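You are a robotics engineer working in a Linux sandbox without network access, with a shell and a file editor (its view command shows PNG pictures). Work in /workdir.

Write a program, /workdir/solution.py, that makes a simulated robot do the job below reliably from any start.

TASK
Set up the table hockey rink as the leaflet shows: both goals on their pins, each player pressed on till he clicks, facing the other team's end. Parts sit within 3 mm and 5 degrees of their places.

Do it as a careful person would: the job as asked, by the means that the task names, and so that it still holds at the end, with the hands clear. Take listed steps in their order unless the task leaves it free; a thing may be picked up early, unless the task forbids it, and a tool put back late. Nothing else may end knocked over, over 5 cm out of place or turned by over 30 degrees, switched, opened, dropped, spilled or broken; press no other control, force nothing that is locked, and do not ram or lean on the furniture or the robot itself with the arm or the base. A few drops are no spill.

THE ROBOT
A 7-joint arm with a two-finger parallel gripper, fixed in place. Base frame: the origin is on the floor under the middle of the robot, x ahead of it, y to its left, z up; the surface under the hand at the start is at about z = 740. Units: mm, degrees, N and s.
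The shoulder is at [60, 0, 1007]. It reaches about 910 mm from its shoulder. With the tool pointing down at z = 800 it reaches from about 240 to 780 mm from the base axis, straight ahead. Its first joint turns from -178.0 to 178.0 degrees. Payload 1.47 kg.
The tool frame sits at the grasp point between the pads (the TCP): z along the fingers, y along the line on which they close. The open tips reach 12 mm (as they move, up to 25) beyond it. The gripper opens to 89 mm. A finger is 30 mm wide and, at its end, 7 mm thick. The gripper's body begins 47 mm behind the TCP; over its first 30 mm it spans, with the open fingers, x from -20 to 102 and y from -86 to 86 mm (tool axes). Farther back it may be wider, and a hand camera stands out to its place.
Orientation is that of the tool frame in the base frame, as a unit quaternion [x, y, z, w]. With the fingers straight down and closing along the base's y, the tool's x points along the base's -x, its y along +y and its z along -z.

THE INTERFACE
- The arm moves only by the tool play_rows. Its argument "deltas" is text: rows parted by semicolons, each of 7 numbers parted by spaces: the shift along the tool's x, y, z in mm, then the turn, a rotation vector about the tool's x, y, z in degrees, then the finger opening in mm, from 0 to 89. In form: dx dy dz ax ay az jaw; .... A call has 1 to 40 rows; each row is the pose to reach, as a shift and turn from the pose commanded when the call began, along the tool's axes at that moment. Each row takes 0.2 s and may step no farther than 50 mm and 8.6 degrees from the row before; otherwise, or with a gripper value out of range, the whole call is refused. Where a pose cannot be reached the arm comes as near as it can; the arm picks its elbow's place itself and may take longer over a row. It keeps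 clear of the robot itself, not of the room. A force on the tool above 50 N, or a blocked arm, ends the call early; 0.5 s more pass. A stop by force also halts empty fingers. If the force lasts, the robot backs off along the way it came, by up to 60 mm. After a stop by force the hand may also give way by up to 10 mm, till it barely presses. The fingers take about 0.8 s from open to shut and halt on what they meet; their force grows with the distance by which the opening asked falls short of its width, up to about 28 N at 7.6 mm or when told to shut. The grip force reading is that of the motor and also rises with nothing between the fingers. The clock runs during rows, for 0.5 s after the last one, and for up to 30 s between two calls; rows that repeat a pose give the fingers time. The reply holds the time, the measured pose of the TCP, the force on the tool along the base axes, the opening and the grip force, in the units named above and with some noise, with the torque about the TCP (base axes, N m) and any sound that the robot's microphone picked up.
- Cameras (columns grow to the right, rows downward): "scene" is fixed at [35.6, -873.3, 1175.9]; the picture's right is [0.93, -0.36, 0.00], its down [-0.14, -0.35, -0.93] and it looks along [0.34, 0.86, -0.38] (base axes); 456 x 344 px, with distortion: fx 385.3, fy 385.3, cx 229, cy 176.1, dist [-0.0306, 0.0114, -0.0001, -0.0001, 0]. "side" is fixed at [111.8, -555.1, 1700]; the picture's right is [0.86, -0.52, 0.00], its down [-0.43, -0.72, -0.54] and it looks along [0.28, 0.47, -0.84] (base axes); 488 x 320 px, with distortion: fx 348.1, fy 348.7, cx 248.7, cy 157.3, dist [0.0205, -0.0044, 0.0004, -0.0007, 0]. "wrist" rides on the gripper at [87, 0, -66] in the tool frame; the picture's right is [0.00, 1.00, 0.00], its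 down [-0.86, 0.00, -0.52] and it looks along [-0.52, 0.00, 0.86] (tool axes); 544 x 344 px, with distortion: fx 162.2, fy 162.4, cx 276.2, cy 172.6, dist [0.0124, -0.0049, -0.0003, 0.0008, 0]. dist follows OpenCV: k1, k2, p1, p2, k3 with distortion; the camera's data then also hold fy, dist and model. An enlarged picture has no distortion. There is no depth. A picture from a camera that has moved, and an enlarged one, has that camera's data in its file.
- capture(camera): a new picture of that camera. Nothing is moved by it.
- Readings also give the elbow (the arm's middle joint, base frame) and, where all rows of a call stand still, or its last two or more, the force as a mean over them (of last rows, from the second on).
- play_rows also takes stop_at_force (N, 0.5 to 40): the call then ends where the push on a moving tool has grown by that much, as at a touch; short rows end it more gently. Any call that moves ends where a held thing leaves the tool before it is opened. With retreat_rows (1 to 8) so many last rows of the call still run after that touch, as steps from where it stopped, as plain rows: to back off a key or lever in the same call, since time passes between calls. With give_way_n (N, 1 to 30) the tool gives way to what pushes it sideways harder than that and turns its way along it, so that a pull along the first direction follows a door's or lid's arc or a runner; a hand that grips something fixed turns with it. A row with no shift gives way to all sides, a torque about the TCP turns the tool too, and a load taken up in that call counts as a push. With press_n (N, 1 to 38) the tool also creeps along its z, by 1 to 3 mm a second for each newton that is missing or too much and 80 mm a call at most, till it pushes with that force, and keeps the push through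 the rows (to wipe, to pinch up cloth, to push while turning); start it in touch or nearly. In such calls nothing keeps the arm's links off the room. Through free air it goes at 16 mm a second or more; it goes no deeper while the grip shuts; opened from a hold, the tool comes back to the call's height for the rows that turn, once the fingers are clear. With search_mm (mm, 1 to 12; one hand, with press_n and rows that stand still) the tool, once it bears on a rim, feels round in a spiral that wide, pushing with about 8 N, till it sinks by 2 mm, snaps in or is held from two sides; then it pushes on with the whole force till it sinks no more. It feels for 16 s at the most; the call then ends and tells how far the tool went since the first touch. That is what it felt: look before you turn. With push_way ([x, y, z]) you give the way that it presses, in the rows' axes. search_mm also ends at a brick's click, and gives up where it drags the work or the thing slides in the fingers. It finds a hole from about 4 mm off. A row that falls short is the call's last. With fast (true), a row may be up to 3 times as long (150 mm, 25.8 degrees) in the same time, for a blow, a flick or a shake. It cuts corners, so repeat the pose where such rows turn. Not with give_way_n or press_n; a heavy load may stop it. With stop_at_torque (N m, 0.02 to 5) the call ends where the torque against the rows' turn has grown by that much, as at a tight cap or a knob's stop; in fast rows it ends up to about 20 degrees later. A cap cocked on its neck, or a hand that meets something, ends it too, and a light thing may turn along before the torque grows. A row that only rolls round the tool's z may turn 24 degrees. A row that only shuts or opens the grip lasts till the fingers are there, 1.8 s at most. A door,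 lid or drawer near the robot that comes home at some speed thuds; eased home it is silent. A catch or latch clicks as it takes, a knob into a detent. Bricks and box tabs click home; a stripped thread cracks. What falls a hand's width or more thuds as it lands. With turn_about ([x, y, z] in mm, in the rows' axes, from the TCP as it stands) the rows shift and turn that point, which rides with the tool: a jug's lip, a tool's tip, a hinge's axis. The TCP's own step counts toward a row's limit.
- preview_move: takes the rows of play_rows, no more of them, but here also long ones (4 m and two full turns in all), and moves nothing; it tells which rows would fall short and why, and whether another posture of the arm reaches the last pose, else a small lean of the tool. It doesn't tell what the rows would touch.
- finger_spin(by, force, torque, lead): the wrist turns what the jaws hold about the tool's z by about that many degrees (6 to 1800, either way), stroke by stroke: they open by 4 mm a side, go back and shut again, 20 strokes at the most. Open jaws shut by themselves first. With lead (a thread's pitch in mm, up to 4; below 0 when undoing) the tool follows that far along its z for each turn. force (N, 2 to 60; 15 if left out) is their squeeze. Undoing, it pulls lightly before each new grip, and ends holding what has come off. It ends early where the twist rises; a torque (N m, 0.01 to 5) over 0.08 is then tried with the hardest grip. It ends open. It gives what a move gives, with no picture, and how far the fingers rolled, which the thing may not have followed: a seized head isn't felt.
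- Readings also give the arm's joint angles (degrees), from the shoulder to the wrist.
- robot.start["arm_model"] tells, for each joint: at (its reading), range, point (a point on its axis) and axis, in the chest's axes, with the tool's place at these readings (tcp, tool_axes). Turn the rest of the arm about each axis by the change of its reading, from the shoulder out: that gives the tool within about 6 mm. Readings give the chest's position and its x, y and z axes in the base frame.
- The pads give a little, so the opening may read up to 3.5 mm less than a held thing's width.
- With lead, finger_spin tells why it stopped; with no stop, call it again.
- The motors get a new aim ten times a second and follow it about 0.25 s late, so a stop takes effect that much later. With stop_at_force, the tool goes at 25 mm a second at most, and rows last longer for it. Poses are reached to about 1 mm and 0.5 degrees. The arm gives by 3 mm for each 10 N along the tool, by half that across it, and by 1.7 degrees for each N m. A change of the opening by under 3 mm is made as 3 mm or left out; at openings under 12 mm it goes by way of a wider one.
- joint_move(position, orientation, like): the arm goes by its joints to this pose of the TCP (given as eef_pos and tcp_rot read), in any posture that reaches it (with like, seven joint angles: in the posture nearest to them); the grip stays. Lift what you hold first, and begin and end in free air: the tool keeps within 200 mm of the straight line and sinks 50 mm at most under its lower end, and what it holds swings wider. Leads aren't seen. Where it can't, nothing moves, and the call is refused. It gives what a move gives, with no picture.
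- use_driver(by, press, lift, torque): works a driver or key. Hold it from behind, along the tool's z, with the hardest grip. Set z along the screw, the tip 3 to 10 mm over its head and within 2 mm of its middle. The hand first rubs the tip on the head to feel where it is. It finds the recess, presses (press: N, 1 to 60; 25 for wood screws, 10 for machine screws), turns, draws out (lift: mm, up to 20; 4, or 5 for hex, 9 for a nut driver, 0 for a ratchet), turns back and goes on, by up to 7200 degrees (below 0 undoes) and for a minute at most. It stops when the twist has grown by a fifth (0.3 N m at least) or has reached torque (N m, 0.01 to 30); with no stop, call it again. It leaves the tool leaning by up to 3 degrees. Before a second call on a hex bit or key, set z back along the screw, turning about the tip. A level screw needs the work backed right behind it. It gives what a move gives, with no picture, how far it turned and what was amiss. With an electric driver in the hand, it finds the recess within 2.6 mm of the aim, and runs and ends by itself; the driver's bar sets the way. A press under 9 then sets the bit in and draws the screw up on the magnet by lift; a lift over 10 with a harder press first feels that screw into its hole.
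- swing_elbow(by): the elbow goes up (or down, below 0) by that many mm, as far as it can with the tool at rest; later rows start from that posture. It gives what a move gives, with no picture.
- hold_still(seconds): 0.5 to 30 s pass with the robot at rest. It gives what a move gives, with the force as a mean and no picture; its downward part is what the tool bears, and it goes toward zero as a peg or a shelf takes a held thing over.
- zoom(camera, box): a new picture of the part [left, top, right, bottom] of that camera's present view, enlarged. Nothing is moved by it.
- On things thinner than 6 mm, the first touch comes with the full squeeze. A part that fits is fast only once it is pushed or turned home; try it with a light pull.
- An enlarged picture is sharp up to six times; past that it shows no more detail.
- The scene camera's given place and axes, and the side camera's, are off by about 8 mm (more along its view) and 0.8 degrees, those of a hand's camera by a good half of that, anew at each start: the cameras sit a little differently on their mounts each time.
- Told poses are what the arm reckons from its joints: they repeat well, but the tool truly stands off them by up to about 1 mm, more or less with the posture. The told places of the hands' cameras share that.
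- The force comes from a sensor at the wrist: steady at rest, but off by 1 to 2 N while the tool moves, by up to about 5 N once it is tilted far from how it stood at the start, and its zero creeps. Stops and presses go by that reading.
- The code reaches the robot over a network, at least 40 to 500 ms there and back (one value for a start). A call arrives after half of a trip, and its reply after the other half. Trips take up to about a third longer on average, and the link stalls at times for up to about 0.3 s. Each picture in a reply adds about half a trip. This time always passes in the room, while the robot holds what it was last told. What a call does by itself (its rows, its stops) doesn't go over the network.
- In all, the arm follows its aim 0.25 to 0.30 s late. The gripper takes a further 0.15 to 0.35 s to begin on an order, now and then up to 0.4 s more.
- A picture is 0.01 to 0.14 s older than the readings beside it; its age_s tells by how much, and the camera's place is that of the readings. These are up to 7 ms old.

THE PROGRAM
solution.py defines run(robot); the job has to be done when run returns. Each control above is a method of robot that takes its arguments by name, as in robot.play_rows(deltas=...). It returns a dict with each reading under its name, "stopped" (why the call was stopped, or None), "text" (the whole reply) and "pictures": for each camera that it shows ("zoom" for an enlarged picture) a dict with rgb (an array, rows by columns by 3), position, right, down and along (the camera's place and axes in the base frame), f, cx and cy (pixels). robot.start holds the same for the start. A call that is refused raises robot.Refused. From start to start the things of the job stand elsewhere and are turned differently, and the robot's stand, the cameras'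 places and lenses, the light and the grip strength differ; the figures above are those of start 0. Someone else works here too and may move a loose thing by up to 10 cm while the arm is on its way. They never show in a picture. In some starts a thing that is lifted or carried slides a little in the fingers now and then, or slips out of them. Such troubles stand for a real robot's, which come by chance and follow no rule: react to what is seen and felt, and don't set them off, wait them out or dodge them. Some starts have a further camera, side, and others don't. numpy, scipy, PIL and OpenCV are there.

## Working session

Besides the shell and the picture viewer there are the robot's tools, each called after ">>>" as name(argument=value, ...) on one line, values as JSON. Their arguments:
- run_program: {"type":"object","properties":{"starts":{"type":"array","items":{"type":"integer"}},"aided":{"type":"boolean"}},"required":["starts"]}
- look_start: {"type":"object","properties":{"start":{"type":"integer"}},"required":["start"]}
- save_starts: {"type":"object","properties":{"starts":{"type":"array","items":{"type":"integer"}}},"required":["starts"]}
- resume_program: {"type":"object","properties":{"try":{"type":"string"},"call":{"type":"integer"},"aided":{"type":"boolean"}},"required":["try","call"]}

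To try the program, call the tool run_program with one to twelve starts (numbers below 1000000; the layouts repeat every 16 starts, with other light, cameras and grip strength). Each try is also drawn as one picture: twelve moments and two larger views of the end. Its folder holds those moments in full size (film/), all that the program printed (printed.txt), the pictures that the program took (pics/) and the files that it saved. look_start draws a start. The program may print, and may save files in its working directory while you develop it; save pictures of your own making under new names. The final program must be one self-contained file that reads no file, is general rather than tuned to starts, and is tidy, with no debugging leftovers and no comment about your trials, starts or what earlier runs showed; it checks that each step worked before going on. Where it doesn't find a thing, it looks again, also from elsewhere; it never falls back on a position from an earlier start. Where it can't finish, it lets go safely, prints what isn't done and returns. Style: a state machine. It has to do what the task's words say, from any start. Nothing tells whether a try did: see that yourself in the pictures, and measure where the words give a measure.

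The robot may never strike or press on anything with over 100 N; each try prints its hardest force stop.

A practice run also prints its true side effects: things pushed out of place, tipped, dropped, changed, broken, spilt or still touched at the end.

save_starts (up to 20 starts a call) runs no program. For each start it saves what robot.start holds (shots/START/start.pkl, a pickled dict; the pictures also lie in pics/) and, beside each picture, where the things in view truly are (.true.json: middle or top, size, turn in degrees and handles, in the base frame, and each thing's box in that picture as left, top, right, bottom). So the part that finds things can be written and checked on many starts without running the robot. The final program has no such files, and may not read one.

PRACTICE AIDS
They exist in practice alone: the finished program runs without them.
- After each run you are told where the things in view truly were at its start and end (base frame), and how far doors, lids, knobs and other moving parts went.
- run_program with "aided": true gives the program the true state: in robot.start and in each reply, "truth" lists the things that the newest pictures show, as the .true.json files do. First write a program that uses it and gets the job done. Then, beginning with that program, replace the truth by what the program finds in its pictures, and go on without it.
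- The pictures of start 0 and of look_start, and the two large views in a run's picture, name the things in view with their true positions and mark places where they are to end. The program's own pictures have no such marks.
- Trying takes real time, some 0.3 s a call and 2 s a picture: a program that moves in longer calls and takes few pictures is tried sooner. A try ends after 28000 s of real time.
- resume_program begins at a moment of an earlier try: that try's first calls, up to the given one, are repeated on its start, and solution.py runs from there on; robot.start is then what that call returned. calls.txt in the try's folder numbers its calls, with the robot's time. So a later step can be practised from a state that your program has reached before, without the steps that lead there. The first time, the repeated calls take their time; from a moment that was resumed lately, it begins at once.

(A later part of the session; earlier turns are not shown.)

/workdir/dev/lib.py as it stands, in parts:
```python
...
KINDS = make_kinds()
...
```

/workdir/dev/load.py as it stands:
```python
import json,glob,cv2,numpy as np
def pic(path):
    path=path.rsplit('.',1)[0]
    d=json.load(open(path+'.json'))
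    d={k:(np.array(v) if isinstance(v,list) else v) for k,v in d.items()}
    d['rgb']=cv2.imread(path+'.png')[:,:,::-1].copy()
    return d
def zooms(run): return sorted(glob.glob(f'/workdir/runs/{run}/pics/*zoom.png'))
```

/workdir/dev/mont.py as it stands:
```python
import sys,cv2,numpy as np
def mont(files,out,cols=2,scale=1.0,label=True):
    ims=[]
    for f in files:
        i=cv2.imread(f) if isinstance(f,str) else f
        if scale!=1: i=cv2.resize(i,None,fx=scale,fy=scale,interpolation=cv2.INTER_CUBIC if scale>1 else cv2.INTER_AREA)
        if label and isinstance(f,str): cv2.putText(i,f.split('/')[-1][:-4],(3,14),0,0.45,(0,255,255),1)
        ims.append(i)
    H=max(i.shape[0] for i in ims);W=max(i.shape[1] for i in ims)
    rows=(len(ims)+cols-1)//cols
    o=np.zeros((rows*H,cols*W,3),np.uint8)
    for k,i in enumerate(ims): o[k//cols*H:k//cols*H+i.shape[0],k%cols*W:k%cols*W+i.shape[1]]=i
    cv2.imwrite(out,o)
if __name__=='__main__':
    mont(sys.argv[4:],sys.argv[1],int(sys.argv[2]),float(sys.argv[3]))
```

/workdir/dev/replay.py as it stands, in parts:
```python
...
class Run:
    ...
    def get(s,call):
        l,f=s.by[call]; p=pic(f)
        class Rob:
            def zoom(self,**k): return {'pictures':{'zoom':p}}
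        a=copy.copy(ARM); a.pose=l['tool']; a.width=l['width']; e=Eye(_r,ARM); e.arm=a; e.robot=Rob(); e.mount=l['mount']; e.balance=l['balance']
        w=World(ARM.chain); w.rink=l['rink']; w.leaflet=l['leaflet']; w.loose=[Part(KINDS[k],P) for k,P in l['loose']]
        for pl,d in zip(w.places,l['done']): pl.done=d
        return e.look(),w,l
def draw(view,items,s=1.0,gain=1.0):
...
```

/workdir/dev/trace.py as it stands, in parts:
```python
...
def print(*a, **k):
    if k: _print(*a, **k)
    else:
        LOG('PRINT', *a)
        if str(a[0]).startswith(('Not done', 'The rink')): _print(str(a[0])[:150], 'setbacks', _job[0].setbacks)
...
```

```bash
cd /workdir && cat dev/build.sh dev/trace.py dev/show.sh dev/ed.py dev/replay.py dev/sheet.py dev/resume.py dev/tplan2.py dev/tmc.py; ls runs | tail -30
```

```text
#!/bin/bash
# usage: build.sh [survey|full|final]
cd /workdir; cat src/[0-9]*.py > dev/lib.py
case "$1" in
 final) python3 -c "
import glob
open('solution.py','w').write('\n\n\n'.join(open(f).read().strip('\n') for f in sorted(glob.glob('src/[0-9]*.py')))+'\n')";;
 survey|full) (cat dev/lib.py; echo "STAGE='$1'"; cat dev/trace.py) > solution.py;;
esac


# ================================================================ development tracing
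import functools, pickle, time as _time
np.set_printoptions(precision=1, suppress=True, linewidth=200)
_log = open('trace.txt', 'w'); _rec = []; _n = {'call': 0, 'pic': 0, 't': 0.0}
def LOG(*a): print(f"[{_n['call']} {_n['t']:.0f}s]", *a, file=_log, flush=True)
def _d(p): return f"{p.kind.name} {p.middle} up{p.pose[:3,2].round(2).tolist()} x{p.pose[:3,0].round(2).tolist()} s{p.support:.2f} o{p.overlap:.0f}"
def _wrap(owner, name, after=None, before=None):
    f = owner[name] if isinstance(owner, dict) else getattr(owner, name)
    @functools.wraps(f)
    def g(*a, **k):
        b = before(*a, **k) if before else None
        r = f(*a, **k)
        if after: after(r, b, *a, **k)
        return r
    if isinstance(owner, dict): owner[name] = g
    else: setattr(owner, name, g)
class _Robot:
    def __init__(s, r): s._r = r
    def __getattr__(s, k):
        f = getattr(s._r, k)
        if k in ('start', 'Refused'): return f
        def g(**kw):
            _n['call'] += 1
            r = f(**kw)
            _n['t'] = r.get('time', _n['t'])
            if k != 'zoom':
                extra = [l[:170] for l in r['text'].split('\n') if not l.startswith(('time', 'eef', 'tcp', 'wrist_f', 'mean', 'moment', 'width', 'grip_f', 'joint a', 'elbow', 'chest', 'stops so', 'joints allow', 'stopped in row')) and l.strip()]
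                st = r['stopped']
                LOG('   ', k[:5], np.array(r['eef_pos']), 'w', r['width'], 'F', np.array(r.get('mean force', r['wrist_force'])), 'q', np.array(r['joint angles']).round().astype(int).tolist(), ('TOUCH' if st and 'as much as was asked' in st else 'STOP ' + st[:150] if st else ''), extra or '')
            return r
        return g
def _snap(job):
    w = job.world
    return dict(call=_n['call'], mount=job.eye.mount, balance=job.eye.balance, rink=w.rink, leaflet=w.leaflet, tool=job.arm.pose, width=job.arm.width,
                loose=[(p.kind.name, p.pose) for p in w.loose], done=[p.done for p in w.places], unclear=list(w.unclear),
                load=job.load and (job.load.kind.name, job.load.pose), place=job.place and w.places.index(job.place))
_job = []
def _looked(r, b, *a, **k):
    _rec.append(_snap(_job[0])); pickle.dump(_rec, open('looks.pkl', 'wb'))
_wrap(Eye, 'look', _looked)
for _s in 'find_rink calibrate find_leaflet survey choose approach take set_down carry_to_pins seat press_in_grip press_on_head inspect recover final_check finish'.split():
    _wrap(Job, _s, before=lambda j, _s=_s: LOG('==', _s, *([j.place, j.grasp.purpose, f'tw{twist_of(j.grasp.tool):.0f} lean{angle_between(j.grasp.tool[:3,2],-EZ):.0f} op{j.grasp.opening:.0f} c{j.grasp.cost:.1f}'] if _s in ('approach', 'take') else [])))
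_G = globals()
_wrap(_G, 'search_rink', lambda r, b, *a: LOG('rink', to_steps(r[0]), round(r[1], 2)))
_wrap(_G, 'search_leaflet', lambda r, b, v, beh: LOG('leaflet', r[0] is not None and to_steps(inverse(beh) @ r[0] @ turn(EX, -63)), round(r[1], 2)))
_wrap(Eye, 'calibrate', lambda r, b, e, *a: LOG('calib', to_steps(r), to_steps(e.mount)))
_wrap(Job, 'identify', lambda r, b, j, p, c: LOG('identify', p, _d(r), 'OK' if r.trusted else 'NO', f'{_time.process_time()-b:.1f}s'), lambda *a: _time.process_time())
_wrap(Job, 'scan', lambda r, b, j: LOG('scan', len(j.world.loose), 'loose', np.array(j.world.unclear).round().tolist()))
_wrap(Job, 'look_again', lambda r, b, j, p: LOG('look_again', r, to_steps(inverse(b) @ p.pose)), lambda j, p: p.pose)
_wrap(Job, 'measure_load', lambda r, b, j, v: LOG('load', round(r, 2), to_steps(j.load.pose @ inverse(b)), 'w', j.arm.width), lambda j, v: j.load.pose)
_wrap(Job, 'aim', lambda r, b, j: LOG('aim', to_steps(inverse(j.world.rink @ j.place.pose) @ r), 'held', to_steps(inverse(r) @ j.arm.pose @ j.load.pose)))
_wrap(Job, 'after_setback', before=lambda j, s: LOG('SETBACK in', s.__name__, __import__('sys').exc_info()[1]))
_fit = fit_pose
def fit_pose(model, pose, views, reaches, prior):
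    r = _fit(model, pose, views, reaches, prior)
    who = __import__('sys')._getframe(1).f_code.co_name
    if who in ('inspect', 'check_rink', 'aim', 'find_rink'): LOG('fit', who, to_steps(inverse(pose) @ r[0]), round(r[1], 2))
    return r
_track = track
def track(shape, pose, view, prior):
    r = _track(shape, pose, view, prior)
    if __import__('sys')._getframe(1).f_code.co_name == 'inspect': LOG('fit inspect', to_steps(inverse(pose) @ r[0]), round(r[1], 2))
    return r
_wrap(Job, 'retire', before=lambda j: LOG('RETIRE'))
_print = print
def print(*a, **k):
    if k: _print(*a, **k)
    else:
        LOG('PRINT', *a)
        if str(a[0]).startswith(('Not done', 'The rink')): _print(str(a[0])[:150], 'setbacks', _job[0].setbacks)
def _leaf(r, b, j):
    if j.world.leaflet is not None: j.eye.look(apply(j.world.leaflet, (0, 150, 0)), 250)
_wrap(Job, 'find_leaflet', _leaf)
def run(robot):
    job = Job(_Robot(robot)); _job.append(job)
    pickle.dump(dict(robot.start, pictures={'wrist': robot.start['pictures']['wrist']}), open('start.pkl', 'wb'))
    if STAGE == 'survey': job.choose = lambda: None
    try: job.run()
    finally: pickle.dump(_snap(job), open('end.pkl', 'wb')); LOG('cpu', round(_time.process_time()))
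#!/bin/bash
# show.sh run [from] [to] [all]: compact trace
f=$(ls -d /workdir/runs/$1 /workdir/runs/$1* 2>/dev/null | head -1)/trace.txt
awk -v a=${2:-0} -v b=${3:-99999} '{n=substr($1,2)+0} n>=a && n<=b' $f | sed -E 's/^\[([0-9]+) [0-9]+s\]/\1/; s/ +/ /g; s/\[ /[/g; s/-0\. /0 /g; s/\. / /g; s/ on the rink//' | if [ -z "$4" ]; then grep -vE '^[0-9]+ (play_|swing|joint) .*\] *$'; else cat; fi | cut -c1-230
def sub(p, old, new):
    s=open(p).read(); assert s.count(old)==1,(p,old[:60],s.count(old)); open(p,'w').write(s.replace(old,new))
def between(p,a,b,new):
    s=open(p).read(); i=s.index(a); j=s.index(b,i); open(p,'w').write(s[:i]+new+s[j:])
J,P,A,W,V,S,E,K=['/workdir/src/'+n+'.py' for n in ('70_job','60_plan','40_arm','50_world','30_view','35_search','45_eye','25_kit')]
import sys,pickle,glob,os
sys.path.insert(0,'/workdir/dev')
from lib import *
from load import pic
from mont import mont
np.set_printoptions(precision=1,suppress=True,linewidth=170)
class R: pass
_r=R(); _r.start=pickle.load(open('/workdir/shots/0/start.pkl','rb')); ARM=Arm(_r)
class Run:
    def __init__(s,name):
        s.dir=sorted(glob.glob(f'/workdir/runs/{name}*'))[0]; s.looks=pickle.load(open(s.dir+'/looks.pkl','rb'))
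        s.files=sorted(glob.glob(s.dir+'/pics/*zoom.png'),key=lambda f:int(os.path.basename(f).split('_')[0]))
        s.by={l['call']:(l,f) for l,f in zip(s.looks,s.files)}
    def get(s,call):
        l,f=s.by[call]; p=pic(f)
        class Rob:
            def zoom(self,**k): return {'pictures':{'zoom':p}}
        a=copy.copy(ARM); a.pose=l['tool']; a.width=l['width']; e=Eye(_r,ARM); e.arm=a; e.robot=Rob(); e.mount=l['mount']; e.balance=l['balance']
        w=World(ARM.chain); w.rink=l['rink']; w.leaflet=l['leaflet']; w.loose=[Part(KINDS[k],P) for k,P in l['loose']]
        for pl,d in zip(w.places,l['done']): pl.done=d
        return e.look(),w,l
def draw(view,items,s=1.0,gain=1.0):
    im=np.clip(view.rgb*gain*(0.6+0.4*view.free[...,None]),0,255).astype(np.uint8)[:,:,::-1]
    im=cv2.resize(im,None,fx=s,fy=s,interpolation=cv2.INTER_CUBIC)
    for model,pose in items:
        e=find_edges(view,model,pose,0.8)
        if e:
            for p,w in zip(view.project(apply(pose,e.points)),e.weights):
                cv2.circle(im,tuple(((p+0.5)*s-0.5).round().astype(int).tolist()),1,(0,255,0) if w>0.4 else (255,0,255),-1)
    return im
"""sheet.py RUN call...: the looks with the load (or loose parts) drawn in."""
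from replay import *
r=Run(sys.argv[1]); ims=[]
for c in map(int,sys.argv[2:]):
    v,w,l=r.get(c); items=[(p.kind.shape,p.pose) for p in w.loose]
    nxt=[k for k in r.by if k>c]; l2=r.by[min(nxt)][0] if nxt else l
    if l['load']: items=[(KINDS[l['load'][0]].shape,l['tool']@(l2['load'] or l['load'])[1])]
    im=draw(v,items,1.0); cv2.putText(im,str(c),(4,16),0,0.6,(0,255,255),2); ims.append(im)
mont(ims,'/workdir/v/a.png',3)
"""resume.py RUN LOOKCALL STATE [extra.py]: builds solution.py that goes on from the snapshot of that look."""
import sys,pickle,glob,base64,zlib,subprocess,numpy as np
run,call,state=sys.argv[1],int(sys.argv[2]),sys.argv[3]
d=sorted(glob.glob(f'/workdir/runs/{run}*'))[0]; n=d.split('start')[1]
try: st=pickle.load(open(d+'/start.pkl','rb'))
except FileNotFoundError: st=pickle.load(open(f'/workdir/shots/{n}/start.pkl','rb'))
w=dict(st['pictures']['wrist']); w['rgb']=np.zeros_like(w['rgb']); st=dict(st,pictures={'wrist':w})
snap=[l for l in pickle.load(open(d+'/looks.pkl','rb')) if l['call']==call][0]
def plain(o):
    if isinstance(o,np.ndarray): return ('A',o.shape) if o.ndim==3 else ('a',o.tolist())
    if isinstance(o,dict): return {k:plain(v) for k,v in o.items()}
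    if isinstance(o,(list,tuple)): return [plain(v) for v in o]
    if isinstance(o,np.generic): return o.item()
    return o
subprocess.run(['/workdir/dev/build.sh','full'])
open('/workdir/solution.py','a').write(f'''
def _un(o):
    if isinstance(o,tuple): return np.zeros(o[1]) if o[0]=='A' else np.array(o[1])
    if isinstance(o,dict): return {{k:_un(v) for k,v in o.items()}}
    if isinstance(o,list): return [_un(v) for v in o]
    return o
_ST,_SN=_un({plain(st)!r}),_un({plain(snap)!r})
{open(sys.argv[4]).read() if len(sys.argv)>4 else ''}
def run(robot):
    r=_Robot(robot); r.start=_ST; job=Job(r); _job.append(job); w=job.world; s=_SN; _n['call']=s['call']
    r.play_rows; job.arm.opening=0 if s['load'] else s['width']
    job.arm.play([job.arm.pose])
    job.eye.mount,job.eye.balance,w.rink,w.leaflet=s['mount'],s['balance'],s['rink'],s['leaflet']
    w.loose=[Part(KINDS[k],P) for k,P in s['loose']]; w.unclear=s['unclear']
    for p,d in zip(w.places,s['done']): p.done=d
    if s['place'] is not None: job.place=w.places[s['place']]
    if s['load']: job.load=Load(KINDS[s['load'][0]],s['load'][1]); job.grasp=Grasp(SEAT,job.arm.pose,42,job.load,0)
    job.find_rink=getattr(job,'{state}')
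    try: job.run()
    finally: pickle.dump(_snap(job), open('end.pkl', 'wb'))
''')
import sys,time,pickle,glob
from lib import *
np.set_printoptions(precision=0,suppress=True)
class R: pass
r=R(); r.start=pickle.load(open('../shots/0/start.pkl','rb')); arm=Arm(r); eye=Eye(r,arm)
def make(s):
    w=World(arm.chain); w.rink=s['rink']; w.leaflet=s['leaflet']; w.loose=[Part(KINDS[k],P) for k,P in s['loose']]; return w
def need(x):
    if x is None: raise Setback()
def simulate(w):
    pose=at(pointing_down(0),(400,0,1000)); out=[]
    for place in w.places:
        c=[p for p in w.loose if p.kind is place.kind]
        if not c: out.append('MISSING'); continue
        part=next((p for p in c if plan_grasp(w,p,place)),c[0]); s=f'{place.kind.name[0]+place.kind.name.split()[-1][0]}{span(part.middle):.0f}:'
        for k in range(4):
          try:
            g=plan_grasp(w,part,place)
            if g is None: s+='NOPLAN'; w.loose.remove(part); break
            s+=f'{g.purpose[:2]}{g.cost:.0f}/{w.clearance(g.way,g.opening,part).min():.0f} '
            need(route(w,pose,g.approach,g.opening)); w.loose.remove(part)
            if g.purpose==SEAT:
                pose=raised(w.rink@place.pose@inverse(g.load.pose),70); need(route(w,raised(g.tool,LIFT),pose,30,g.load)); break
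            P=staging_pose(w,g.load,resting_attitude(g.load,g.tool,g.purpose),g.opening); pose=raised(P@inverse(g.load.pose),35)
            need(route(w,raised(g.tool,LIFT),pose,30,g.load)); pose=P@inverse(g.load.pose)@shift(0,0,-45)
            part=Part(part.kind,P); w.loose.append(part)
          except Setback as e:
            s+='NOWAY'
            if part in w.loose: w.loose.remove(part)
            break
        place.done=True; out.append(s.replace(' se0/8','').replace(' se1/8',''))
    return out
if __name__=='__main__':
  for n in sys.argv[1:]:
    t0=time.time(); print(n,'|'.join(simulate(make(pickle.load(open(f'../runs/{n}/end.pkl','rb'))))),f'{time.time()-t0:.0f}s',flush=True)
"""Monte Carlo: one part at a random free spot round the rink; is there a plan?"""
from tplan2 import *
seed=int(sys.argv[1]); rng=np.random.default_rng(seed); fails=[]; count={}
S=[pickle.load(open(f,'rb')) for f in sorted(glob.glob('../runs/009*/end.pkl'))]
S=[s for s in S if len(s['loose'])==10]; t0=time.time()
for k in range(int(sys.argv[2])):
    w=make(S[rng.integers(len(S))]); i=rng.integers(len(w.loose)); part=w.loose.pop(i); tree=cKDTree(w.obstacles()[:,:2])
    while True:
        q=apply(w.behind,(rng.uniform(-480,480),rng.uniform(-270,290),0))
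        P=shift(q[:2]-part.middle[:2],0)@moved(part.pose,np.r_[0,0,0,0,0,rng.uniform(0,360)],part.kind.shape.middle)
        pts=apply(P,part.kind.filling)
        gap=tree.query(pts[:,:2])[0].min()
        if 190<span(q)<850 and (w.level(pts)==w.table).all() and 3<gap<40: break
    part.pose=P; w.loose.append(part); place=[p for p in w.places if p.kind is part.kind][0]
    g=plan_grasp(w,part,place); key=g.purpose if g else 'NONE'; count[key]=count.get(key,0)+1
    if not g: fails.append((w.rink,w.leaflet,[(p.kind.name,p.pose) for p in w.loose])); print(part.kind.name,apply(inverse(w.behind),part.middle)[:2],'span',round(span(q)),'gap',round(gap),flush=True)
print(count,round(time.time()-t0)); pickle.dump(fails,open(f'/tmp/fails{seed}.pkl','wb'))
002_start0
003_start0
005_start0
006_start15
007_start15
008_start6
009_start0
009_start1
009_start13
009_start2
009_start3
009_start6
009_start8
009_start9
010_start13
011_start13
012_start0
012_start1
012_start10
012_start11
012_start2
012_start3
012_start4
012_start5
012_start6
012_start7
012_start8
012_start9
013_start9
```

```bash
cd /workdir && dev/show.sh 012_start3 250 520 | head -150
```

```text
250 play_ [445.7 -269.2 830.2] w 24.5 F [0.3 -0.2 1.4] q [0, 14, -36, 127, 14, 42, -135] TOUCH 
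250 == press_in_grip
260 == inspect
261 fit inspect [-0.2 0.1 0.3 0.2 -0.2 0.1] 0.78
261 == press_on_head
265 play_ [446.8 -271.4 862.7] w 0.0 F [0.5 0 1.6] q [0, 10, -36, 125, 9, 47, -131] TOUCH 
275 == inspect
276 fit inspect [-0.1 -0.4 0 0.2 0 0.3] 0.82
276 PRINT blue goalie at (158, -0): set
276 == choose
276 == approach red skater at (-85, 50) stand up tw137 lean20 op40 c0.0
278 look_again True [-0.6 0 -1 1.5 -0.5 0.6]
279 scan 6 loose [[-158.0, -551.0, 753.0], [-144.0, -610.0, 753.0], [17.0, -606.0, 753.0], [70.0, -399.0, 753.0], [-109.0, -180.0, 753.0]]
279 == take red skater at (-85, 50) stand up tw136 lean20 op40 c0.0
284 load 0.38 [1.3 -3.9 -1.6 -7.2 -0.8 -8.8] w 22.9
284 == set_down
286 load 0.35 [-0.3 0.5 0.8 -2.8 1.3 2 ] w 22.3
289 play_ [386.9 -123 820.9] w 22.3 F [-1.6 1.8 -1.6] q [-24, 31, -30, 124, 56, 98, -155] TOUCH 
291 == choose
291 == approach red skater at (-35, -15) seat tw10 lean0 op42 c1.0
293 look_again True [0.9 0.2 0 0 0.1 -12.8]
294 scan 6 loose [[-158.0, -551.0, 753.0], [-144.0, -610.0, 753.0], [17.0, -606.0, 753.0], [70.0, -399.0, 753.0], [-109.0, -180.0, 753.0]]
296 look_again True [-0.1 0 0 0.1 0 -0.5]
297 scan 6 loose [[-158.0, -551.0, 753.0], [-144.0, -610.0, 753.0], [17.0, -606.0, 753.0], [70.0, -399.0, 753.0], [-109.0, -180.0, 753.0], [54.0, -293.0, 753.0]]
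297 == take red skater at (-35, -15) seat tw-4 lean0 op42 c1.0
302 load 0.64 [-0.6 0.7 -0.1 0.2 -0.3 0.3] w 24.5
302 == carry_to_pins
304 fit check_rink [0.3 -0.7 0 0 0 -0.1] 0.44
305 load 0.74 [0.2 -0.2 -0.8 0.1 -0.3 0 ] w 24.5
305 == seat
307 load 0.72 [-0.6 0.1 0.9 0.1 0.2 0.1] w 24.5
307 fit aim [0.3 0 0 0 0 0 ] 0.68
307 aim [0.3 0 0 0 0 0 ] held [-0.5 -0.2 21.9 -0.3 0.2 0.2]
309 play_ [431.5 -79.2 840.4] w 24.5 F [-0.2 -0.1 0 ] q [-18, -5, 6, 146, 2, 39, -104] TOUCH 
312 load 0.75 [0.1 0.1 -0.1 0.1 0 0 ] w 24.5
312 fit aim [0 0.1 0 0 0 0 ] 0.68
312 aim [0 0.1 0 0 0 0 ] held [-0.1 -1 23.1 -0.3 0.2 -0.2]
314 play_ [430.4 -79.6 829.8] w 24.5 F [0 -0.3 1 ] q [-18, -4, 6, 147, 1, 37, -104] TOUCH 
314 == press_in_grip
324 == inspect
325 fit inspect [0.6 -0.2 0.5 0 0.4 1 ] 0.82
325 == press_on_head
329 play_ [432.1 -78.6 862.7] w 0.0 F [-0.2 -0.1 0.9] q [-17, -8, 5, 144, 1, 44, -104] TOUCH 
339 == inspect
340 fit inspect [0.1 -0.1 -0.4 0 0.1 0.7] 0.81
340 PRINT red skater at (-35, -15): set
340 == choose
340 == approach red skater at (85, 98) stand up tw-64 lean20 op40 c0.0
343 look_again True [-0.1 0.2 -0.6 0.1 -0.4 0.7]
344 scan 5 loose [[-158.0, -551.0, 753.0], [-144.0, -610.0, 753.0], [17.0, -606.0, 753.0], [70.0, -399.0, 753.0], [-109.0, -180.0, 753.0], [54.0, -293.0, 753.0]]
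344 == take red skater at (85, 98) stand up tw-64 lean20 op40 c0.0
349 load 0.41 [-0.2 0 1.3 -1.4 -1.6 -2.8] w 21.7
349 == set_down
353 load 0.44 [0.3 0.2 0.7 -0.2 -1.4 -0.2] w 21.7
356 play_ [539.5 -98.9 821.2] w 21.7 F [-1.5 1.9 -1.3] q [-39, 59, 12, 71, 34, 107, -140] TOUCH 
358 == choose
358 == approach red skater at (-85, 50) seat tw-139 lean0 op42 c0.0
361 look_again False [0 0 0 0 0 0.]
364 identify [537.6 -79.4 787.7] goal [507.1 -77.2 792.8] up[-0.98, 0.17, -0.03] x[0.03, -0.01, -1.0] s0.08 o788 NO 1.6s
364 scan 4 loose [[-158.0, -551.0, 753.0], [-144.0, -610.0, 753.0], [17.0, -606.0, 753.0], [70.0, -399.0, 753.0], [-109.0, -180.0, 753.0], [54.0, -293.0, 753.0]]
364 == choose
364 == approach red skater at (85, 98) stand up tw-117 lean20 op40 c0.0
366 look_again True [0.4 -0.2 -1.2 0.6 -0.6 0.7]
367 scan 4 loose [[-158.0, -551.0, 753.0], [-144.0, -610.0, 753.0], [17.0, -606.0, 753.0], [70.0, -399.0, 753.0], [-109.0, -180.0, 753.0], [54.0, -293.0, 753.0]]
367 == take red skater at (85, 98) stand up tw-118 lean20 op40 c0.0
372 load 0.35 [1.1 -2.1 -2.5 -6.2 2.5 -5.6] w 23.2
372 == set_down
376 load 0.57 [-1.9 -1.8 2.6 -5.3 -2 1.7] w 23.2
379 play_ [517.5 -135.7 823.9] w 23.2 F [-1.3 1.7 -1.3] q [128, -63, -150, 68, 17, 107, -129] TOUCH 
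381 == choose
381 == approach red skater at (85, 98) seat tw-141 lean0 op42 c0.0
384 look_again True [-0.5 -0.3 0 0.1 0.1 -2.2]
385 scan 4 loose [[-158.0, -551.0, 753.0], [-144.0, -610.0, 753.0], [17.0, -606.0, 753.0], [70.0, -399.0, 753.0], [-109.0, -180.0, 753.0], [54.0, -293.0, 753.0], [560.0, -69.0, 788.0]]
385 == take red skater at (85, 98) seat tw-143 lean0 op42 c0.0
390 load 0.71 [1.4 -0.4 -0.5 -1 -0.4 -0.4] w 24.5
390 == carry_to_pins
392 fit check_rink [-0.1 0.7 0 0 0 -0.1] 0.38
393 load 0.69 [-0.1 0.2 0.7 0 0.1 0.1] w 24.5
393 == seat
395 load 0.64 [-0.2 0.2 0.1 0 0.2 -0.4] w 24.5
395 fit aim [-0.5 -0.1 0 0 0 0 ] 0.71
395 aim [-0.5 -0.1 0 0 0 0 ] held [0 0.1 22.3 0 -0.1 0.6]
397 play_ [544.5 -199.2 830.4] w 24.5 F [-0.3 -0.3 1.3] q [127, -23, -147, 115, -17, 45, 80] TOUCH 
397 == press_in_grip
408 == inspect
409 fit inspect [-0.4 0.4 0.6 0.1 -0.2 0.7] 0.85
409 == press_on_head
413 play_ [544.8 -199.3 863 ] w 0.0 F [-0.1 0 1 ] q [126, -20, -145, 113, -15, 51, 78] TOUCH 
423 == inspect
424 fit inspect [-0.5 0.3 -0.1 0.1 0 0.7] 0.84
424 PRINT red skater at (85, 98): set
424 == choose
425 scan 3 loose [[-158.0, -551.0, 753.0], [-144.0, -610.0, 753.0], [17.0, -606.0, 753.0], [70.0, -399.0, 753.0], [-109.0, -180.0, 753.0], [54.0, -293.0, 753.0], [560.0, -69.0, 788.0], [537.0, -33.0, 788.0]]
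428 identify [536.7 -86.8 787.7] goal [530.6 -80.9 795.9] up[0.0, -0.0, 1.0] x[-0.0, -1.0, -0.0] s0.31 o777 NO 1.5s
428 scan 3 loose [[54.0, -293.0, 753.0], [70.0, -399.0, 753.0], [-109.0, -180.0, 753.0], [17.0, -606.0, 753.0], [-158.0, -551.0, 753.0], [-144.0, -610.0, 753.0], [537.0, -87.0, 788.0]]
431 identify [536.8 -78.6 787.7] goal [506.5 -80.3 797.7] up[-0.92, 0.38, -0.1] x[0.14, 0.08, -0.99] s0.08 o597 NO 1.4s
431 scan 3 loose [[54.0, -293.0, 753.0], [70.0, -399.0, 753.0], [-109.0, -180.0, 753.0], [17.0, -606.0, 753.0], [-158.0, -551.0, 753.0], [-144.0, -610.0, 753.0]]
433 scan 3 loose [[70.0, -399.0, 753.0], [-109.0, -180.0, 753.0], [17.0, -606.0, 753.0], [-158.0, -551.0, 753.0], [-144.0, -610.0, 753.0]]
435 scan 3 loose [[-109.0, -180.0, 753.0], [17.0, -606.0, 753.0], [-158.0, -551.0, 753.0], [-144.0, -610.0, 753.0], [-263.0, -444.0, 753.0]]
437 scan 3 loose [[17.0, -606.0, 753.0], [-158.0, -551.0, 753.0], [-144.0, -610.0, 753.0], [-263.0, -444.0, 753.0], [-409.0, -327.0, 753.0]]
439 scan 3 loose [[-158.0, -551.0, 753.0], [-144.0, -610.0, 753.0], [-263.0, -444.0, 753.0], [-409.0, -327.0, 753.0], [-311.0, -622.0, 753.0], [-303.0, -678.0, 753.0]]
441 scan 3 loose [[-144.0, -610.0, 753.0], [-263.0, -444.0, 753.0], [-409.0, -327.0, 753.0], [-311.0, -622.0, 753.0], [-303.0, -678.0, 753.0], [-446.0, -582.0, 753.0]]
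443 scan 3 loose [[-263.0, -444.0, 753.0], [-409.0, -327.0, 753.0], [-311.0, -622.0, 753.0], [-303.0, -678.0, 753.0], [-446.0, -582.0, 753.0], [-438.0, -631.0, 753.0]]
445 scan 3 loose [[-409.0, -327.0, 753.0], [-311.0, -622.0, 753.0], [-303.0, -678.0, 753.0], [-446.0, -582.0, 753.0], [-438.0, -631.0, 753.0]]
447 scan 3 loose [[-311.0, -622.0, 753.0], [-303.0, -678.0, 753.0], [-446.0, -582.0, 753.0], [-438.0, -631.0, 753.0]]
449 scan 3 loose [[-303.0, -678.0, 753.0], [-446.0, -582.0, 753.0], [-438.0, -631.0, 753.0], [-552.0, -634.0, 753.0]]
451 scan 3 loose [[-446.0, -582.0, 753.0], [-438.0, -631.0, 753.0], [-548.0, -670.0, 753.0], [-544.0, -719.0, 753.0]]
454 scan 3 loose [[-446.0, -582.0, 753.0], [-438.0, -631.0, 753.0], [-548.0, -670.0, 753.0], [-544.0, -719.0, 753.0]]
456 scan 3 loose [[-446.0, -582.0, 753.0], [-438.0, -631.0, 753.0], [-548.0, -670.0, 753.0], [-544.0, -719.0, 753.0], [534.0, -122.0, 788.0]]
458 scan 3 loose [[-446.0, -582.0, 753.0], [-438.0, -631.0, 753.0], [-548.0, -670.0, 753.0], [-544.0, -719.0, 753.0], [562.0, -133.0, 788.0]]
461 scan 3 loose [[-446.0, -582.0, 753.0], [-438.0, -631.0, 753.0], [-548.0, -670.0, 753.0], [-544.0, -719.0, 753.0], [562.0, -133.0, 788.0]]
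463 scan 3 loose [[-446.0, -582.0, 753.0], [-438.0, -631.0, 753.0], [-548.0, -670.0, 753.0], [-544.0, -719.0, 753.0], [562.0, -133.0, 788.0], [-161.0, -554.0, 753.0], [-146.0, -610.0, 753.0], [560.0, -43.0, 788.0]]
465 scan 3 loose [[-446.0, -582.0, 753.0], [-438.0, -631.0, 753.0], [-548.0, -670.0, 753.0], [-544.0, -719.0, 753.0], [562.0, -133.0, 788.0], [-161.0, -554.0, 753.0], [-146.0, -610.0, 753.0], [560.0, -43.0, 788.0], [19.0, -604.0, 
467 scan 3 loose [[-446.0, -582.0, 753.0], [-438.0, -631.0, 753.0], [-548.0, -670.0, 753.0], [-544.0, -719.0, 753.0], [562.0, -133.0, 788.0], [-161.0, -554.0, 753.0], [-146.0, -610.0, 753.0], [560.0, -43.0, 788.0], [19.0, -604.0, 
469 scan 3 loose [[-446.0, -582.0, 753.0], [-438.0, -631.0, 753.0], [-548.0, -670.0, 753.0], [-544.0, -719.0, 753.0], [562.0, -133.0, 788.0], [-161.0, -554.0, 753.0], [-146.0, -610.0, 753.0], [560.0, -43.0, 788.0], [19.0, -604.0, 
471 scan 3 loose [[-446.0, -582.0, 753.0], [-438.0, -631.0, 753.0], [-548.0, -670.0, 753.0], [-544.0, -719.0, 753.0], [562.0, -133.0, 788.0], [-161.0, -554.0, 753.0], [-146.0, -610.0, 753.0], [560.0, -43.0, 788.0], [19.0, -604.0, 
473 scan 3 loose [[-446.0, -582.0, 753.0], [-438.0, -631.0, 753.0], [-548.0, -670.0, 753.0], [-544.0, -719.0, 753.0], [562.0, -133.0, 788.0], [-161.0, -554.0, 753.0], [-146.0, -610.0, 753.0], [19.0, -604.0, 753.0]]
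475 scan 3 loose [[-446.0, -582.0, 753.0], [-438.0, -631.0, 753.0], [-548.0, -670.0, 753.0], [-544.0, -719.0, 753.0], [562.0, -133.0, 788.0], [-161.0, -554.0, 753.0], [-146.0, -610.0, 753.0], [19.0, -604.0, 753.0]]
478 scan 3 loose [[-446.0, -582.0, 753.0], [-438.0, -631.0, 753.0], [-548.0, -670.0, 753.0], [-544.0, -719.0, 753.0], [562.0, -133.0, 788.0], [-161.0, -554.0, 753.0], [-146.0, -610.0, 753.0], [19.0, -604.0, 753.0], [-201.0, -485.0
480 scan 3 loose [[-446.0, -582.0, 753.0], [-438.0, -631.0, 753.0], [-548.0, -670.0, 753.0], [-544.0, -719.0, 753.0], [562.0, -133.0, 788.0], [-161.0, -554.0, 753.0], [-146.0, -610.0, 753.0], [19.0, -604.0, 753.0], [-201.0, -485.0
483 scan 3 loose [[-446.0, -582.0, 753.0], [-438.0, -631.0, 753.0], [-548.0, -670.0, 753.0], [-544.0, -719.0, 753.0], [562.0, -133.0, 788.0], [-161.0, -554.0, 753.0], [-146.0, -610.0, 753.0], [19.0, -604.0, 753.0], [-201.0, -485.0
486 scan 3 loose [[-446.0, -582.0, 753.0], [-438.0, -631.0, 753.0], [-548.0, -670.0, 753.0], [-544.0, -719.0, 753.0], [562.0, -133.0, 788.0], [-161.0, -554.0, 753.0], [-146.0, -610.0, 753.0], [19.0, -604.0, 753.0], [-201.0, -485.0
488 scan 3 loose [[-446.0, -582.0, 753.0], [-438.0, -631.0, 753.0], [-548.0, -670.0, 753.0], [-544.0, -719.0, 753.0], [562.0, -133.0, 788.0], [-161.0, -554.0, 753.0], [-146.0, -610.0, 753.0], [19.0, -604.0, 753.0], [-201.0, -485.0
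491 scan 3 loose [[-446.0, -582.0, 753.0], [-438.0, -631.0, 753.0], [-548.0, -670.0, 753.0], [-544.0, -719.0, 753.0], [562.0, -133.0, 788.0], [-161.0, -554.0, 753.0], [-146.0, -610.0, 753.0], [19.0, -604.0, 753.0], [-201.0, -485.0
494 scan 3 loose [[-446.0, -582.0, 753.0], [-438.0, -631.0, 753.0], [-548.0, -670.0, 753.0], [-544.0, -719.0, 753.0], [562.0, -133.0, 788.0], [-161.0, -554.0, 753.0], [-146.0, -610.0, 753.0], [19.0, -604.0, 753.0], [-201.0, -485.0
494 PRINT choose: no red skater is to be seen
494 SETBACK in choose no red skater is to be seen
494 == recover
497 scan 3 loose [[-446.0, -582.0, 753.0], [-438.0, -631.0, 753.0], [-548.0, -670.0, 753.0], [-544.0, -719.0, 753.0], [562.0, -133.0, 788.0], [-161.0, -554.0, 753.0], [-146.0, -610.0, 753.0], [19.0, -604.0, 753.0], [-201.0, -485.0
497 == choose
498 scan 3 loose [[-446.0, -582.0, 753.0], [-438.0, -631.0, 753.0], [-548.0, -670.0, 753.0], [-544.0, -719.0, 753.0], [562.0, -133.0, 788.0], [-161.0, -554.0, 753.0], [-146.0, -610.0, 753.0], [19.0, -604.0, 753.0], [-201.0, -485.0
501 identify [532.1 -73 787.7] goal [494.2 -92.9 795.9] up[0.0, -0.0, 1.0] x[0.0, 1.0, 0.0] s0.23 o832 NO 1.5s
501 scan 3 loose [[574.0, -42.0, 788.0], [19.0, -604.0, 753.0], [-201.0, -485.0, 753.0], [-161.0, -554.0, 753.0], [-76.0, -652.0, 753.0], [-146.0, -610.0, 753.0], [-70.0, -711.0, 753.0], [-256.0, -617.0, 753.0], [-246.0, -679.0, 7
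504 identify [536.7 -80.5 787.7] goal [507.6 -75.9 792.5] up[-0.99, 0.17, -0.03] x[0.03, -0.02, -1.0] s0.08 o799 NO 1.6s
504 scan 3 loose [[574.0, -42.0, 788.0], [19.0, -604.0, 753.0], [-201.0, -485.0, 753.0], [-161.0, -554.0, 753.0], [-76.0, -652.0, 753.0], [-146.0, -610.0, 753.0], [-70.0, -711.0, 753.0], [-256.0, -617.0, 753.0], [-246.0, -679.0, 7
506 scan 3 loose [[19.0, -604.0, 753.0], [-201.0, -485.0, 753.0], [-161.0, -554.0, 753.0], [-76.0, -652.0, 753.0], [-146.0, -610.0, 753.0], [-70.0, -711.0, 753.0], [-256.0, -617.0, 753.0], [-246.0, -679.0, 753.0], [535.0, 850.0, 7
509 scan 3 loose [[-201.0, -485.0, 753.0], [-161.0, -554.0, 753.0], [-76.0, -652.0, 753.0], [-146.0, -610.0, 753.0], [-70.0, -711.0, 753.0], [-256.0, -617.0, 753.0], [-246.0, -679.0, 753.0], [535.0, 850.0, 753.0], [-446.0, -582.0,
511 scan 3 loose [[-161.0, -554.0, 753.0], [-76.0, -652.0, 753.0], [-146.0, -610.0, 753.0], [-70.0, -711.0, 753.0], [-256.0, -617.0, 753.0], [-246.0, -679.0, 753.0], [-309.0, -622.0, 753.0], [-300.0, -676.0, 753.0], [535.0, 850.0,
513 scan 3 loose [[-76.0, -652.0, 753.0], [-146.0, -610.0, 753.0], [-70.0, -711.0, 753.0], [-256.0, -617.0, 753.0], [-246.0, -679.0, 753.0], [-309.0, -622.0, 753.0], [-300.0, -676.0, 753.0], [535.0, 850.0, 753.0], [-465.0, -507.0,
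515 scan 3 loose [[-146.0, -610.0, 753.0], [-70.0, -711.0, 753.0], [-256.0, -617.0, 753.0], [-246.0, -679.0, 753.0], [-309.0, -622.0, 753.0], [-300.0, -676.0, 753.0], [535.0, 850.0, 753.0], [-465.0, -507.0, 753.0], [-446.0, -585.0
517 scan 3 loose [[-70.0, -711.0, 753.0], [-256.0, -617.0, 753.0], [-246.0, -679.0, 753.0], [-309.0, -622.0, 753.0], [-300.0, -676.0, 753.0], [535.0, 850.0, 753.0], [-385.0, -653.0, 753.0], [-465.0, -507.0, 753.0], [-446.0, -585.0
519 scan 3 loose [[-256.0, -617.0, 753.0], [-246.0, -679.0, 753.0], [-309.0, -622.0, 753.0], [-300.0, -676.0, 753.0], [535.0, 850.0, 753.0], [-465.0, -507.0, 753.0], [-446.0, -585.0, 753.0], [-438.0, -630.0, 753.0], [-548.0, -670.
```

```bash
cd /workdir/dev && cat > /tmp/s3.py <<'EOF'
import sys; sys.path.insert(0,'/workdir/dev')
from replay import *
r=Run('012_start3'); ims=[]
print([c for c in r.by if 340<c<432])
for c in [349,353,361,363,364,428]:
    if c not in r.by: continue
    v,w,l=r.get(c); items=[(p.kind.shape,p.pose) for p in w.loose]
    nxt=[k for k in r.by if k>c]; l2=r.by[min(nxt)][0] if nxt else l
    if l['load']: items=[(KINDS[l['load'][0]].shape,l['tool']@(l2['load'] or l['load'])[1])]
    im=draw(v,items,1.0); cv2.putText(im,str(c),(4,16),0,0.6,(0,255,255),2); ims.append(im)
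mont(ims,'/workdir/v/a.png',3)
EOF
python3 /tmp/s3.py
```

```text
[343, 344, 349, 353, 361, 363, 364, 366, 367, 372, 376, 384, 385, 390, 392, 393, 395, 409, 424, 425, 427, 428, 430, 431]
```

View /workdir/v/a.png

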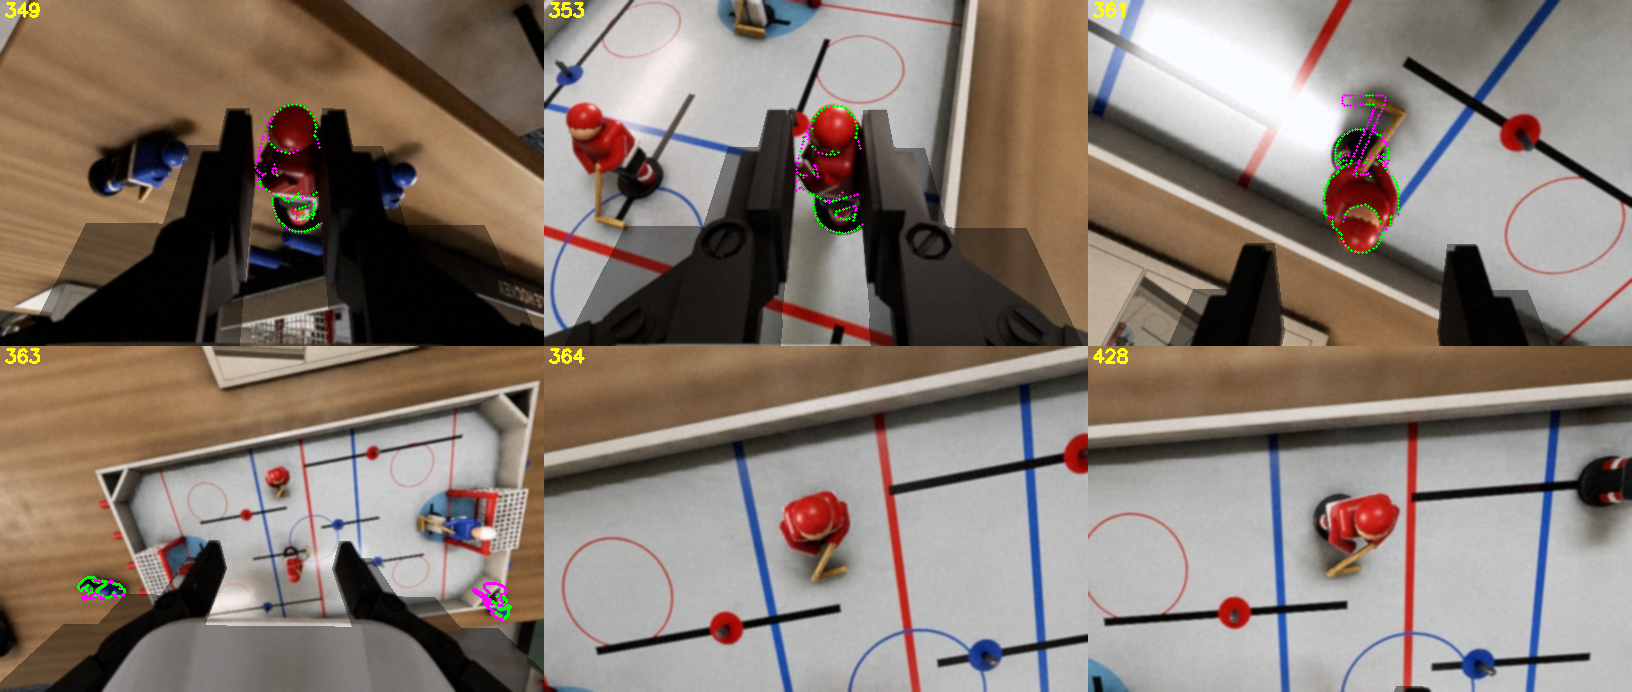

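```bash
cd /workdir && dev/show.sh 012_start1 268 296 all | head -60; echo ------; dev/show.sh 012_start11 405 428 all | head -60
```

```text
268 play_ [627.3 94.6 863 ] w 0.0 F [-2 -0.1 25 ] q [-3, 26, 14, 101, -8, 53, 108] 
269 play_ [627 94.6 862.2] w 0.0 F [-1.8 -0.3 27.7] q [-3, 26, 14, 101, -8, 52, 108] ['heard: snap']
270 play_ [626.9 94.6 862.8] w 0.0 F [-0.3 0.1 1.5] q [-2, 27, 14, 99, -8, 55, 108] 
271 play_ [627.1 94 883.4] w 0.0 F [-0.6 0 0.4] q [-2, 25, 14, 98, -7, 58, 108] 
272 play_ [627.1 94 883.4] w 41.6 F [-0.5 0.1 0.3] q [-2, 25, 14, 98, -7, 58, 108] 
272 == inspect
273 fit inspect [-0.5 -0.5 -0.1 0.1 0 -0.9] 0.83
273 PRINT red skater at (-85, 50): set
273 == choose
273 == approach red skater at (85, 98) stand up tw-154 lean20 op40 c0.0
274 play_ [335 -204.8 821.6] w 41.6 F [0 0 0.4] q [-28, -16, -8, 167, 34, 12, 121] 
275 look_again True [-1.4 1 -1.6 0.5 -0.4 0.6]
276 scan 5 loose [[-97.0, -178.0, 755.0], [-40.0, -473.0, 755.0]]
276 == take red skater at (85, 98) stand up tw-155 lean20 op40 c0.0
277 play_ [343.6 -204.7 806.2] w 41.6 F [0.3 -0.2 0.6] q [-22, -10, -11, 165, 42, 8, 116] 
278 play_ [356.7 -206.8 771.8] w 41.6 F [0 0.2 0.5] q [-12, 2, -15, 157, 75, 7, 88] 
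279 play_ [356.7 -206.9 772.3] w 22.4 F [0 -0.2 1.9] q [-12, 2, -15, 157, 75, 7, 88] 
280 play_ [355.8 -207 811.8] w 22.4 F [-0.1 0.4 0.3] q [-21, -10, -12, 163, 37, 10, 121] 
281 load 0.45 [-1.1 -4 -0.1 -9.6 1.1 -9.5] w 22.4
281 == set_down
282 play_ [371.7 -196.2 885.7] w 0.0 F [-0.4 0.1 -0.1] q [-29, -20, -8, 156, 17, 34, 121] STOP stopped in row 6: the held thing left the tool; the commanded pose is now the measured one ['heard: thud']
282 PRINT set_down: the arm did not get through
282 SETBACK in set_down the arm did not get through
282 == recover
283 play_ [359.4 -197.9 924.7] w 40.0 F [0 -0.1 0.5] q [-32, -27, -8, 154, 14, 42, 123] 
284 play_ [352.9 -183.1 960.7] w 88.8 F [0 -0.3 0.3] q [-11, -32, -19, 148, -13, 55, 11] 
286 identify [387.4 -215.1 755.1] red skater [396.3 -227.9 753 ] up[-0.89, 0.45, 0.06] x[-0.46, -0.89, -0.05] s0.70 o705 OK 1.6s
286 scan 5 loose [[-97.0, -178.0, 755.0], [-40.0, -473.0, 755.0], [-66.0, -348.0, 755.0]]
286 == choose
286 == approach red skater at (-35, -15) stand up tw127 lean20 op40 c0.0
287 play_ [406.1 151 860 ] w 39.7 F [-0.6 0 0.7] q [32, -7, -3, 144, -19, 45, -73] 
288 play_ [344.7 265.3 824 ] w 39.7 F [0.2 0.3 0.2] q [41, -4, 7, 152, -38, 28, -87] 
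289 look_again True [-2 1.4 0.2 1.1 0.1 0.4]
290 scan 5 loose [[-97.0, -178.0, 755.0], [-40.0, -473.0, 755.0], [-66.0, -348.0, 755.0]]
290 == take red skater at (-35, -15) stand up tw127 lean20 op40 c0.0
291 play_ [350.1 266.2 805.9] w 39.7 F [0 0.4 0.4] q [40, 0, 6, 150, -43, 25, -84] 
292 play_ [363.3 264.5 771.9] w 39.7 F [0.4 0.4 0.6] q [39, 8, 4, 148, -55, 21, -75] 
293 play_ [363.4 264.5 772.3] w 22.4 F [0.5 0.2 1.4] q [39, 8, 4, 148, -54, 21, -75] 
294 play_ [362.9 263.9 811.9] w 22.4 F [0.2 0.2 0.2] q [38, 0, 6, 149, -42, 25, -86] 
295 load 0.39 [0.4 -3.4 -2.6 -7.9 2.7 -9.9] w 22.4
295 == set_down
296 play_ [524.7 58 856 ] w 22.4 F [-0.9 0 0.1] q [-1, 37, -20, 102, 59, 99, -137] 
------
405 play_ [523 -105.3 852.8] w 24.4 F [0.4 -0.8 -0.7] q [99, -27, -109, 124, -33, 50, -80] 
406 load 0.79 [0 0.1 0 0.1 -0.1 -0.1] w 24.4
406 fit aim [-0.2 0.6 0 0 0 0 ] 0.81
406 aim [0.2 -0.5 0 0 0 0 ] held [0.2 0.1 23.1 -0.1 0 0.5]
407 play_ [523.1 -105.2 849.5] w 24.4 F [0.3 -0.8 -0.6] q [100, -26, -110, 125, -32, 50, -80] 
408 play_ [523.3 -105.6 831 ] w 24.4 F [0 -0.7 0.3] q [103, -29, -113, 125, -35, 48, -78] TOUCH 
408 == press_in_grip
409 play_ [523.5 -105.7 830.9] w 24.4 F [0 -0.3 5.2] q [103, -29, -113, 125, -35, 47, -78] 
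410 play_ [523.5 -105.7 830.8] w 24.4 F [-0.2 -0.6 9.3] q [103, -28, -113, 125, -35, 47, -78] 
411 play_ [523.8 -105.6 830.6] w 24.4 F [-1 -0.8 13.4] q [103, -28, -113, 125, -36, 47, -78] 
412 play_ [523.6 -105.5 829.6] w 24.4 F [-0.5 -0.5 16.8] q [103, -28, -113, 126, -36, 46, -78] ['heard: snap']
413 play_ [523.7 -105.5 829.6] w 24.4 F [0.8 -0.5 -2.1] q [102, -29, -113, 126, -36, 47, -78] 
414 play_ [523.5 -105.5 830.6] w 41.6 F [0.1 -0.6 -1 ] q [103, -29, -113, 125, -35, 48, -78] 
415 play_ [522 -106.3 875.3] w 42.0 F [0.1 -0.8 -0.3] q [95, -25, -104, 124, -30, 53, -82] 
415 == inspect
416 fit inspect [0 -0.7 -0.4 0.1 0 -0.4] 0.88
416 PRINT blue skater at (35, 15): set
416 == choose
416 == approach blue skater at (-85, -98) bring nearer tw-1 lean0 op36 c8.0
417 play_ [603.8 364.3 884.9] w 36.0 F [0.1 -0.9 -0.5] q [175, -75, -90, 67, -76, 95, 18] ['out of reach, approached as far as the arm can: row 15 (row 15: joint 1 at its end (1 is at the shoulder); short by 31.0 mm and 2.0 degree
417 PRINT approach: the arm did not get through
417 SETBACK in approach the arm did not get through
417 == recover
418 play_ [603.3 363.4 891.1] w 40.0 F [0.3 -0.8 -0.5] q [175, -75, -90, 67, -76, 96, 18] ['out of reach, approached as far as the arm can: row 1 (row 1: joint 1 at its end (1 is at the shoulder); short by 4.0 mm and 0.0 degrees)'
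419 play_ [547 329.6 955.3] w 88.4 F [-0.2 -0.8 -0.3] q [149, -71, -78, 105, -81, 83, 43] 
420 swing [548.4 329.6 955.8] w 88.4 F [0.2 -0.6 -0.4] q [162, -20, -123, 110, -25, 43, 17] ['out of reach, approached as far as the arm can: row 1']
421 scan 2 loose [[-99.0, -507.0, 755.0], [-88.0, -567.0, 755.0], [74.0, -564.0, 755.0]]
421 == choose
421 == approach blue skater at (85, -50) stand up tw31 lean20 op40 c0.0
422 play_ [503.7 -452.6 821.7] w 39.6 F [-0.1 -1 -0.1] q [128, -66, -152, 40, -32, 97, -19] 
423 play_ [506.7 -453.1 822.9] w 39.6 F [0.2 -0.7 -0.4] q [128, -66, -152, 40, -32, 97, -19] 
424 look_again True [0.3 0.7 -0.7 0.5 -0.1 1.4]
425 scan 2 loose [[-99.0, -507.0, 755.0], [-88.0, -567.0, 755.0], [74.0, -564.0, 755.0]]
425 == take blue skater at (85, -50) stand up tw31 lean20 op40 c0.0
426 play_ [498.7 -450.5 805.5] w 39.6 F [0.2 -0.7 -0.3] q [126, -65, -151, 46, -33, 93, -17] 
427 play_ [498.8 -451.9 805.5] w 39.6 F [0.2 -0.6 -0.3] q [126, -64, -151, 47, -33, 92, -17] 
428 play_ [488 -448.3 771 ] w 39.6 F [0.3 -0.7 -0.2] q [123, -64, -150, 54, -34, 87, -15] 
```

```bash
cd /workdir && for n in 0 1 2 3 4 5 6 7 8 9 10 11; do echo "== $n: $(grep -c 'STOP' runs/012_start$n/trace.txt) stops; time $(tail -1 runs/012_start$n/trace.txt)"; grep -E 'STOP|SETBACK|RETIRE' runs/012_start$n/trace.txt | cut -c1-260 | head -6; done
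```

```text
== 0: 0 stops; time [556 936s] cpu 59
== 1: 1 stops; time [551 959s] cpu 67
[282 487s]     play_ [ 371.7 -196.2  885.7] w 0.0 F [-0.4  0.1 -0.1] q [-29, -20, -8, 156, 17, 34, 121] STOP stopped in row 6: the held thing left the tool; the commanded pose is now the measured one ['heard: thud']
[282 487s] SETBACK in set_down the arm did not get through
== 2: 0 stops; time [623 1107s] cpu 73
== 3: 0 stops; time [648 1384s] cpu 99
[494 1051s] SETBACK in choose no red skater is to be seen
[568 1211s] SETBACK in choose no red skater is to be seen
[644 1374s] SETBACK in choose no red skater is to be seen
== 4: 0 stops; time [527 935s] cpu 71
== 5: 0 stops; time [562 1101s] cpu 74
== 6: 0 stops; time [367 658s] cpu 55
[83 145s] SETBACK in set_down the part does not reach the ice
[90 161s] SETBACK in set_down the part does not reach the ice
[97 174s] SETBACK in set_down the part does not reach the ice
[104 186s] SETBACK in set_down the part does not reach the ice
[111 198s] SETBACK in set_down the part does not reach the ice
[118 212s] SETBACK in set_down the part does not reach the ice
== 7: 0 stops; time [656 1143s] cpu 71
== 8: 0 stops; time [586 1096s] cpu 95
== 9: 5 stops; time [189 344s] cpu 50
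[72 132s] SETBACK in take the arm fell short
[82 150s] SETBACK in take the arm fell short
[92 168s] SETBACK in take the arm fell short
[102 186s] SETBACK in take the arm fell short
[112 203s] SETBACK in take the arm fell short
[117 214s]     play_ [709.  477.5 798.6] w 88.0 F [-2.6  0.1  4.9] q [-147, -64, 175, 63, 91, 37, -110] STOP stopped in row 10: the force on the tool passed its limit at 50 N (the readings are from after the stop); the commanded pose is now the measured one 
== 10: 0 stops; time [579 1205s] cpu 72
== 11: 0 stops; time [558 1005s] cpu 77
[417 753s] SETBACK in approach the arm did not get through
```

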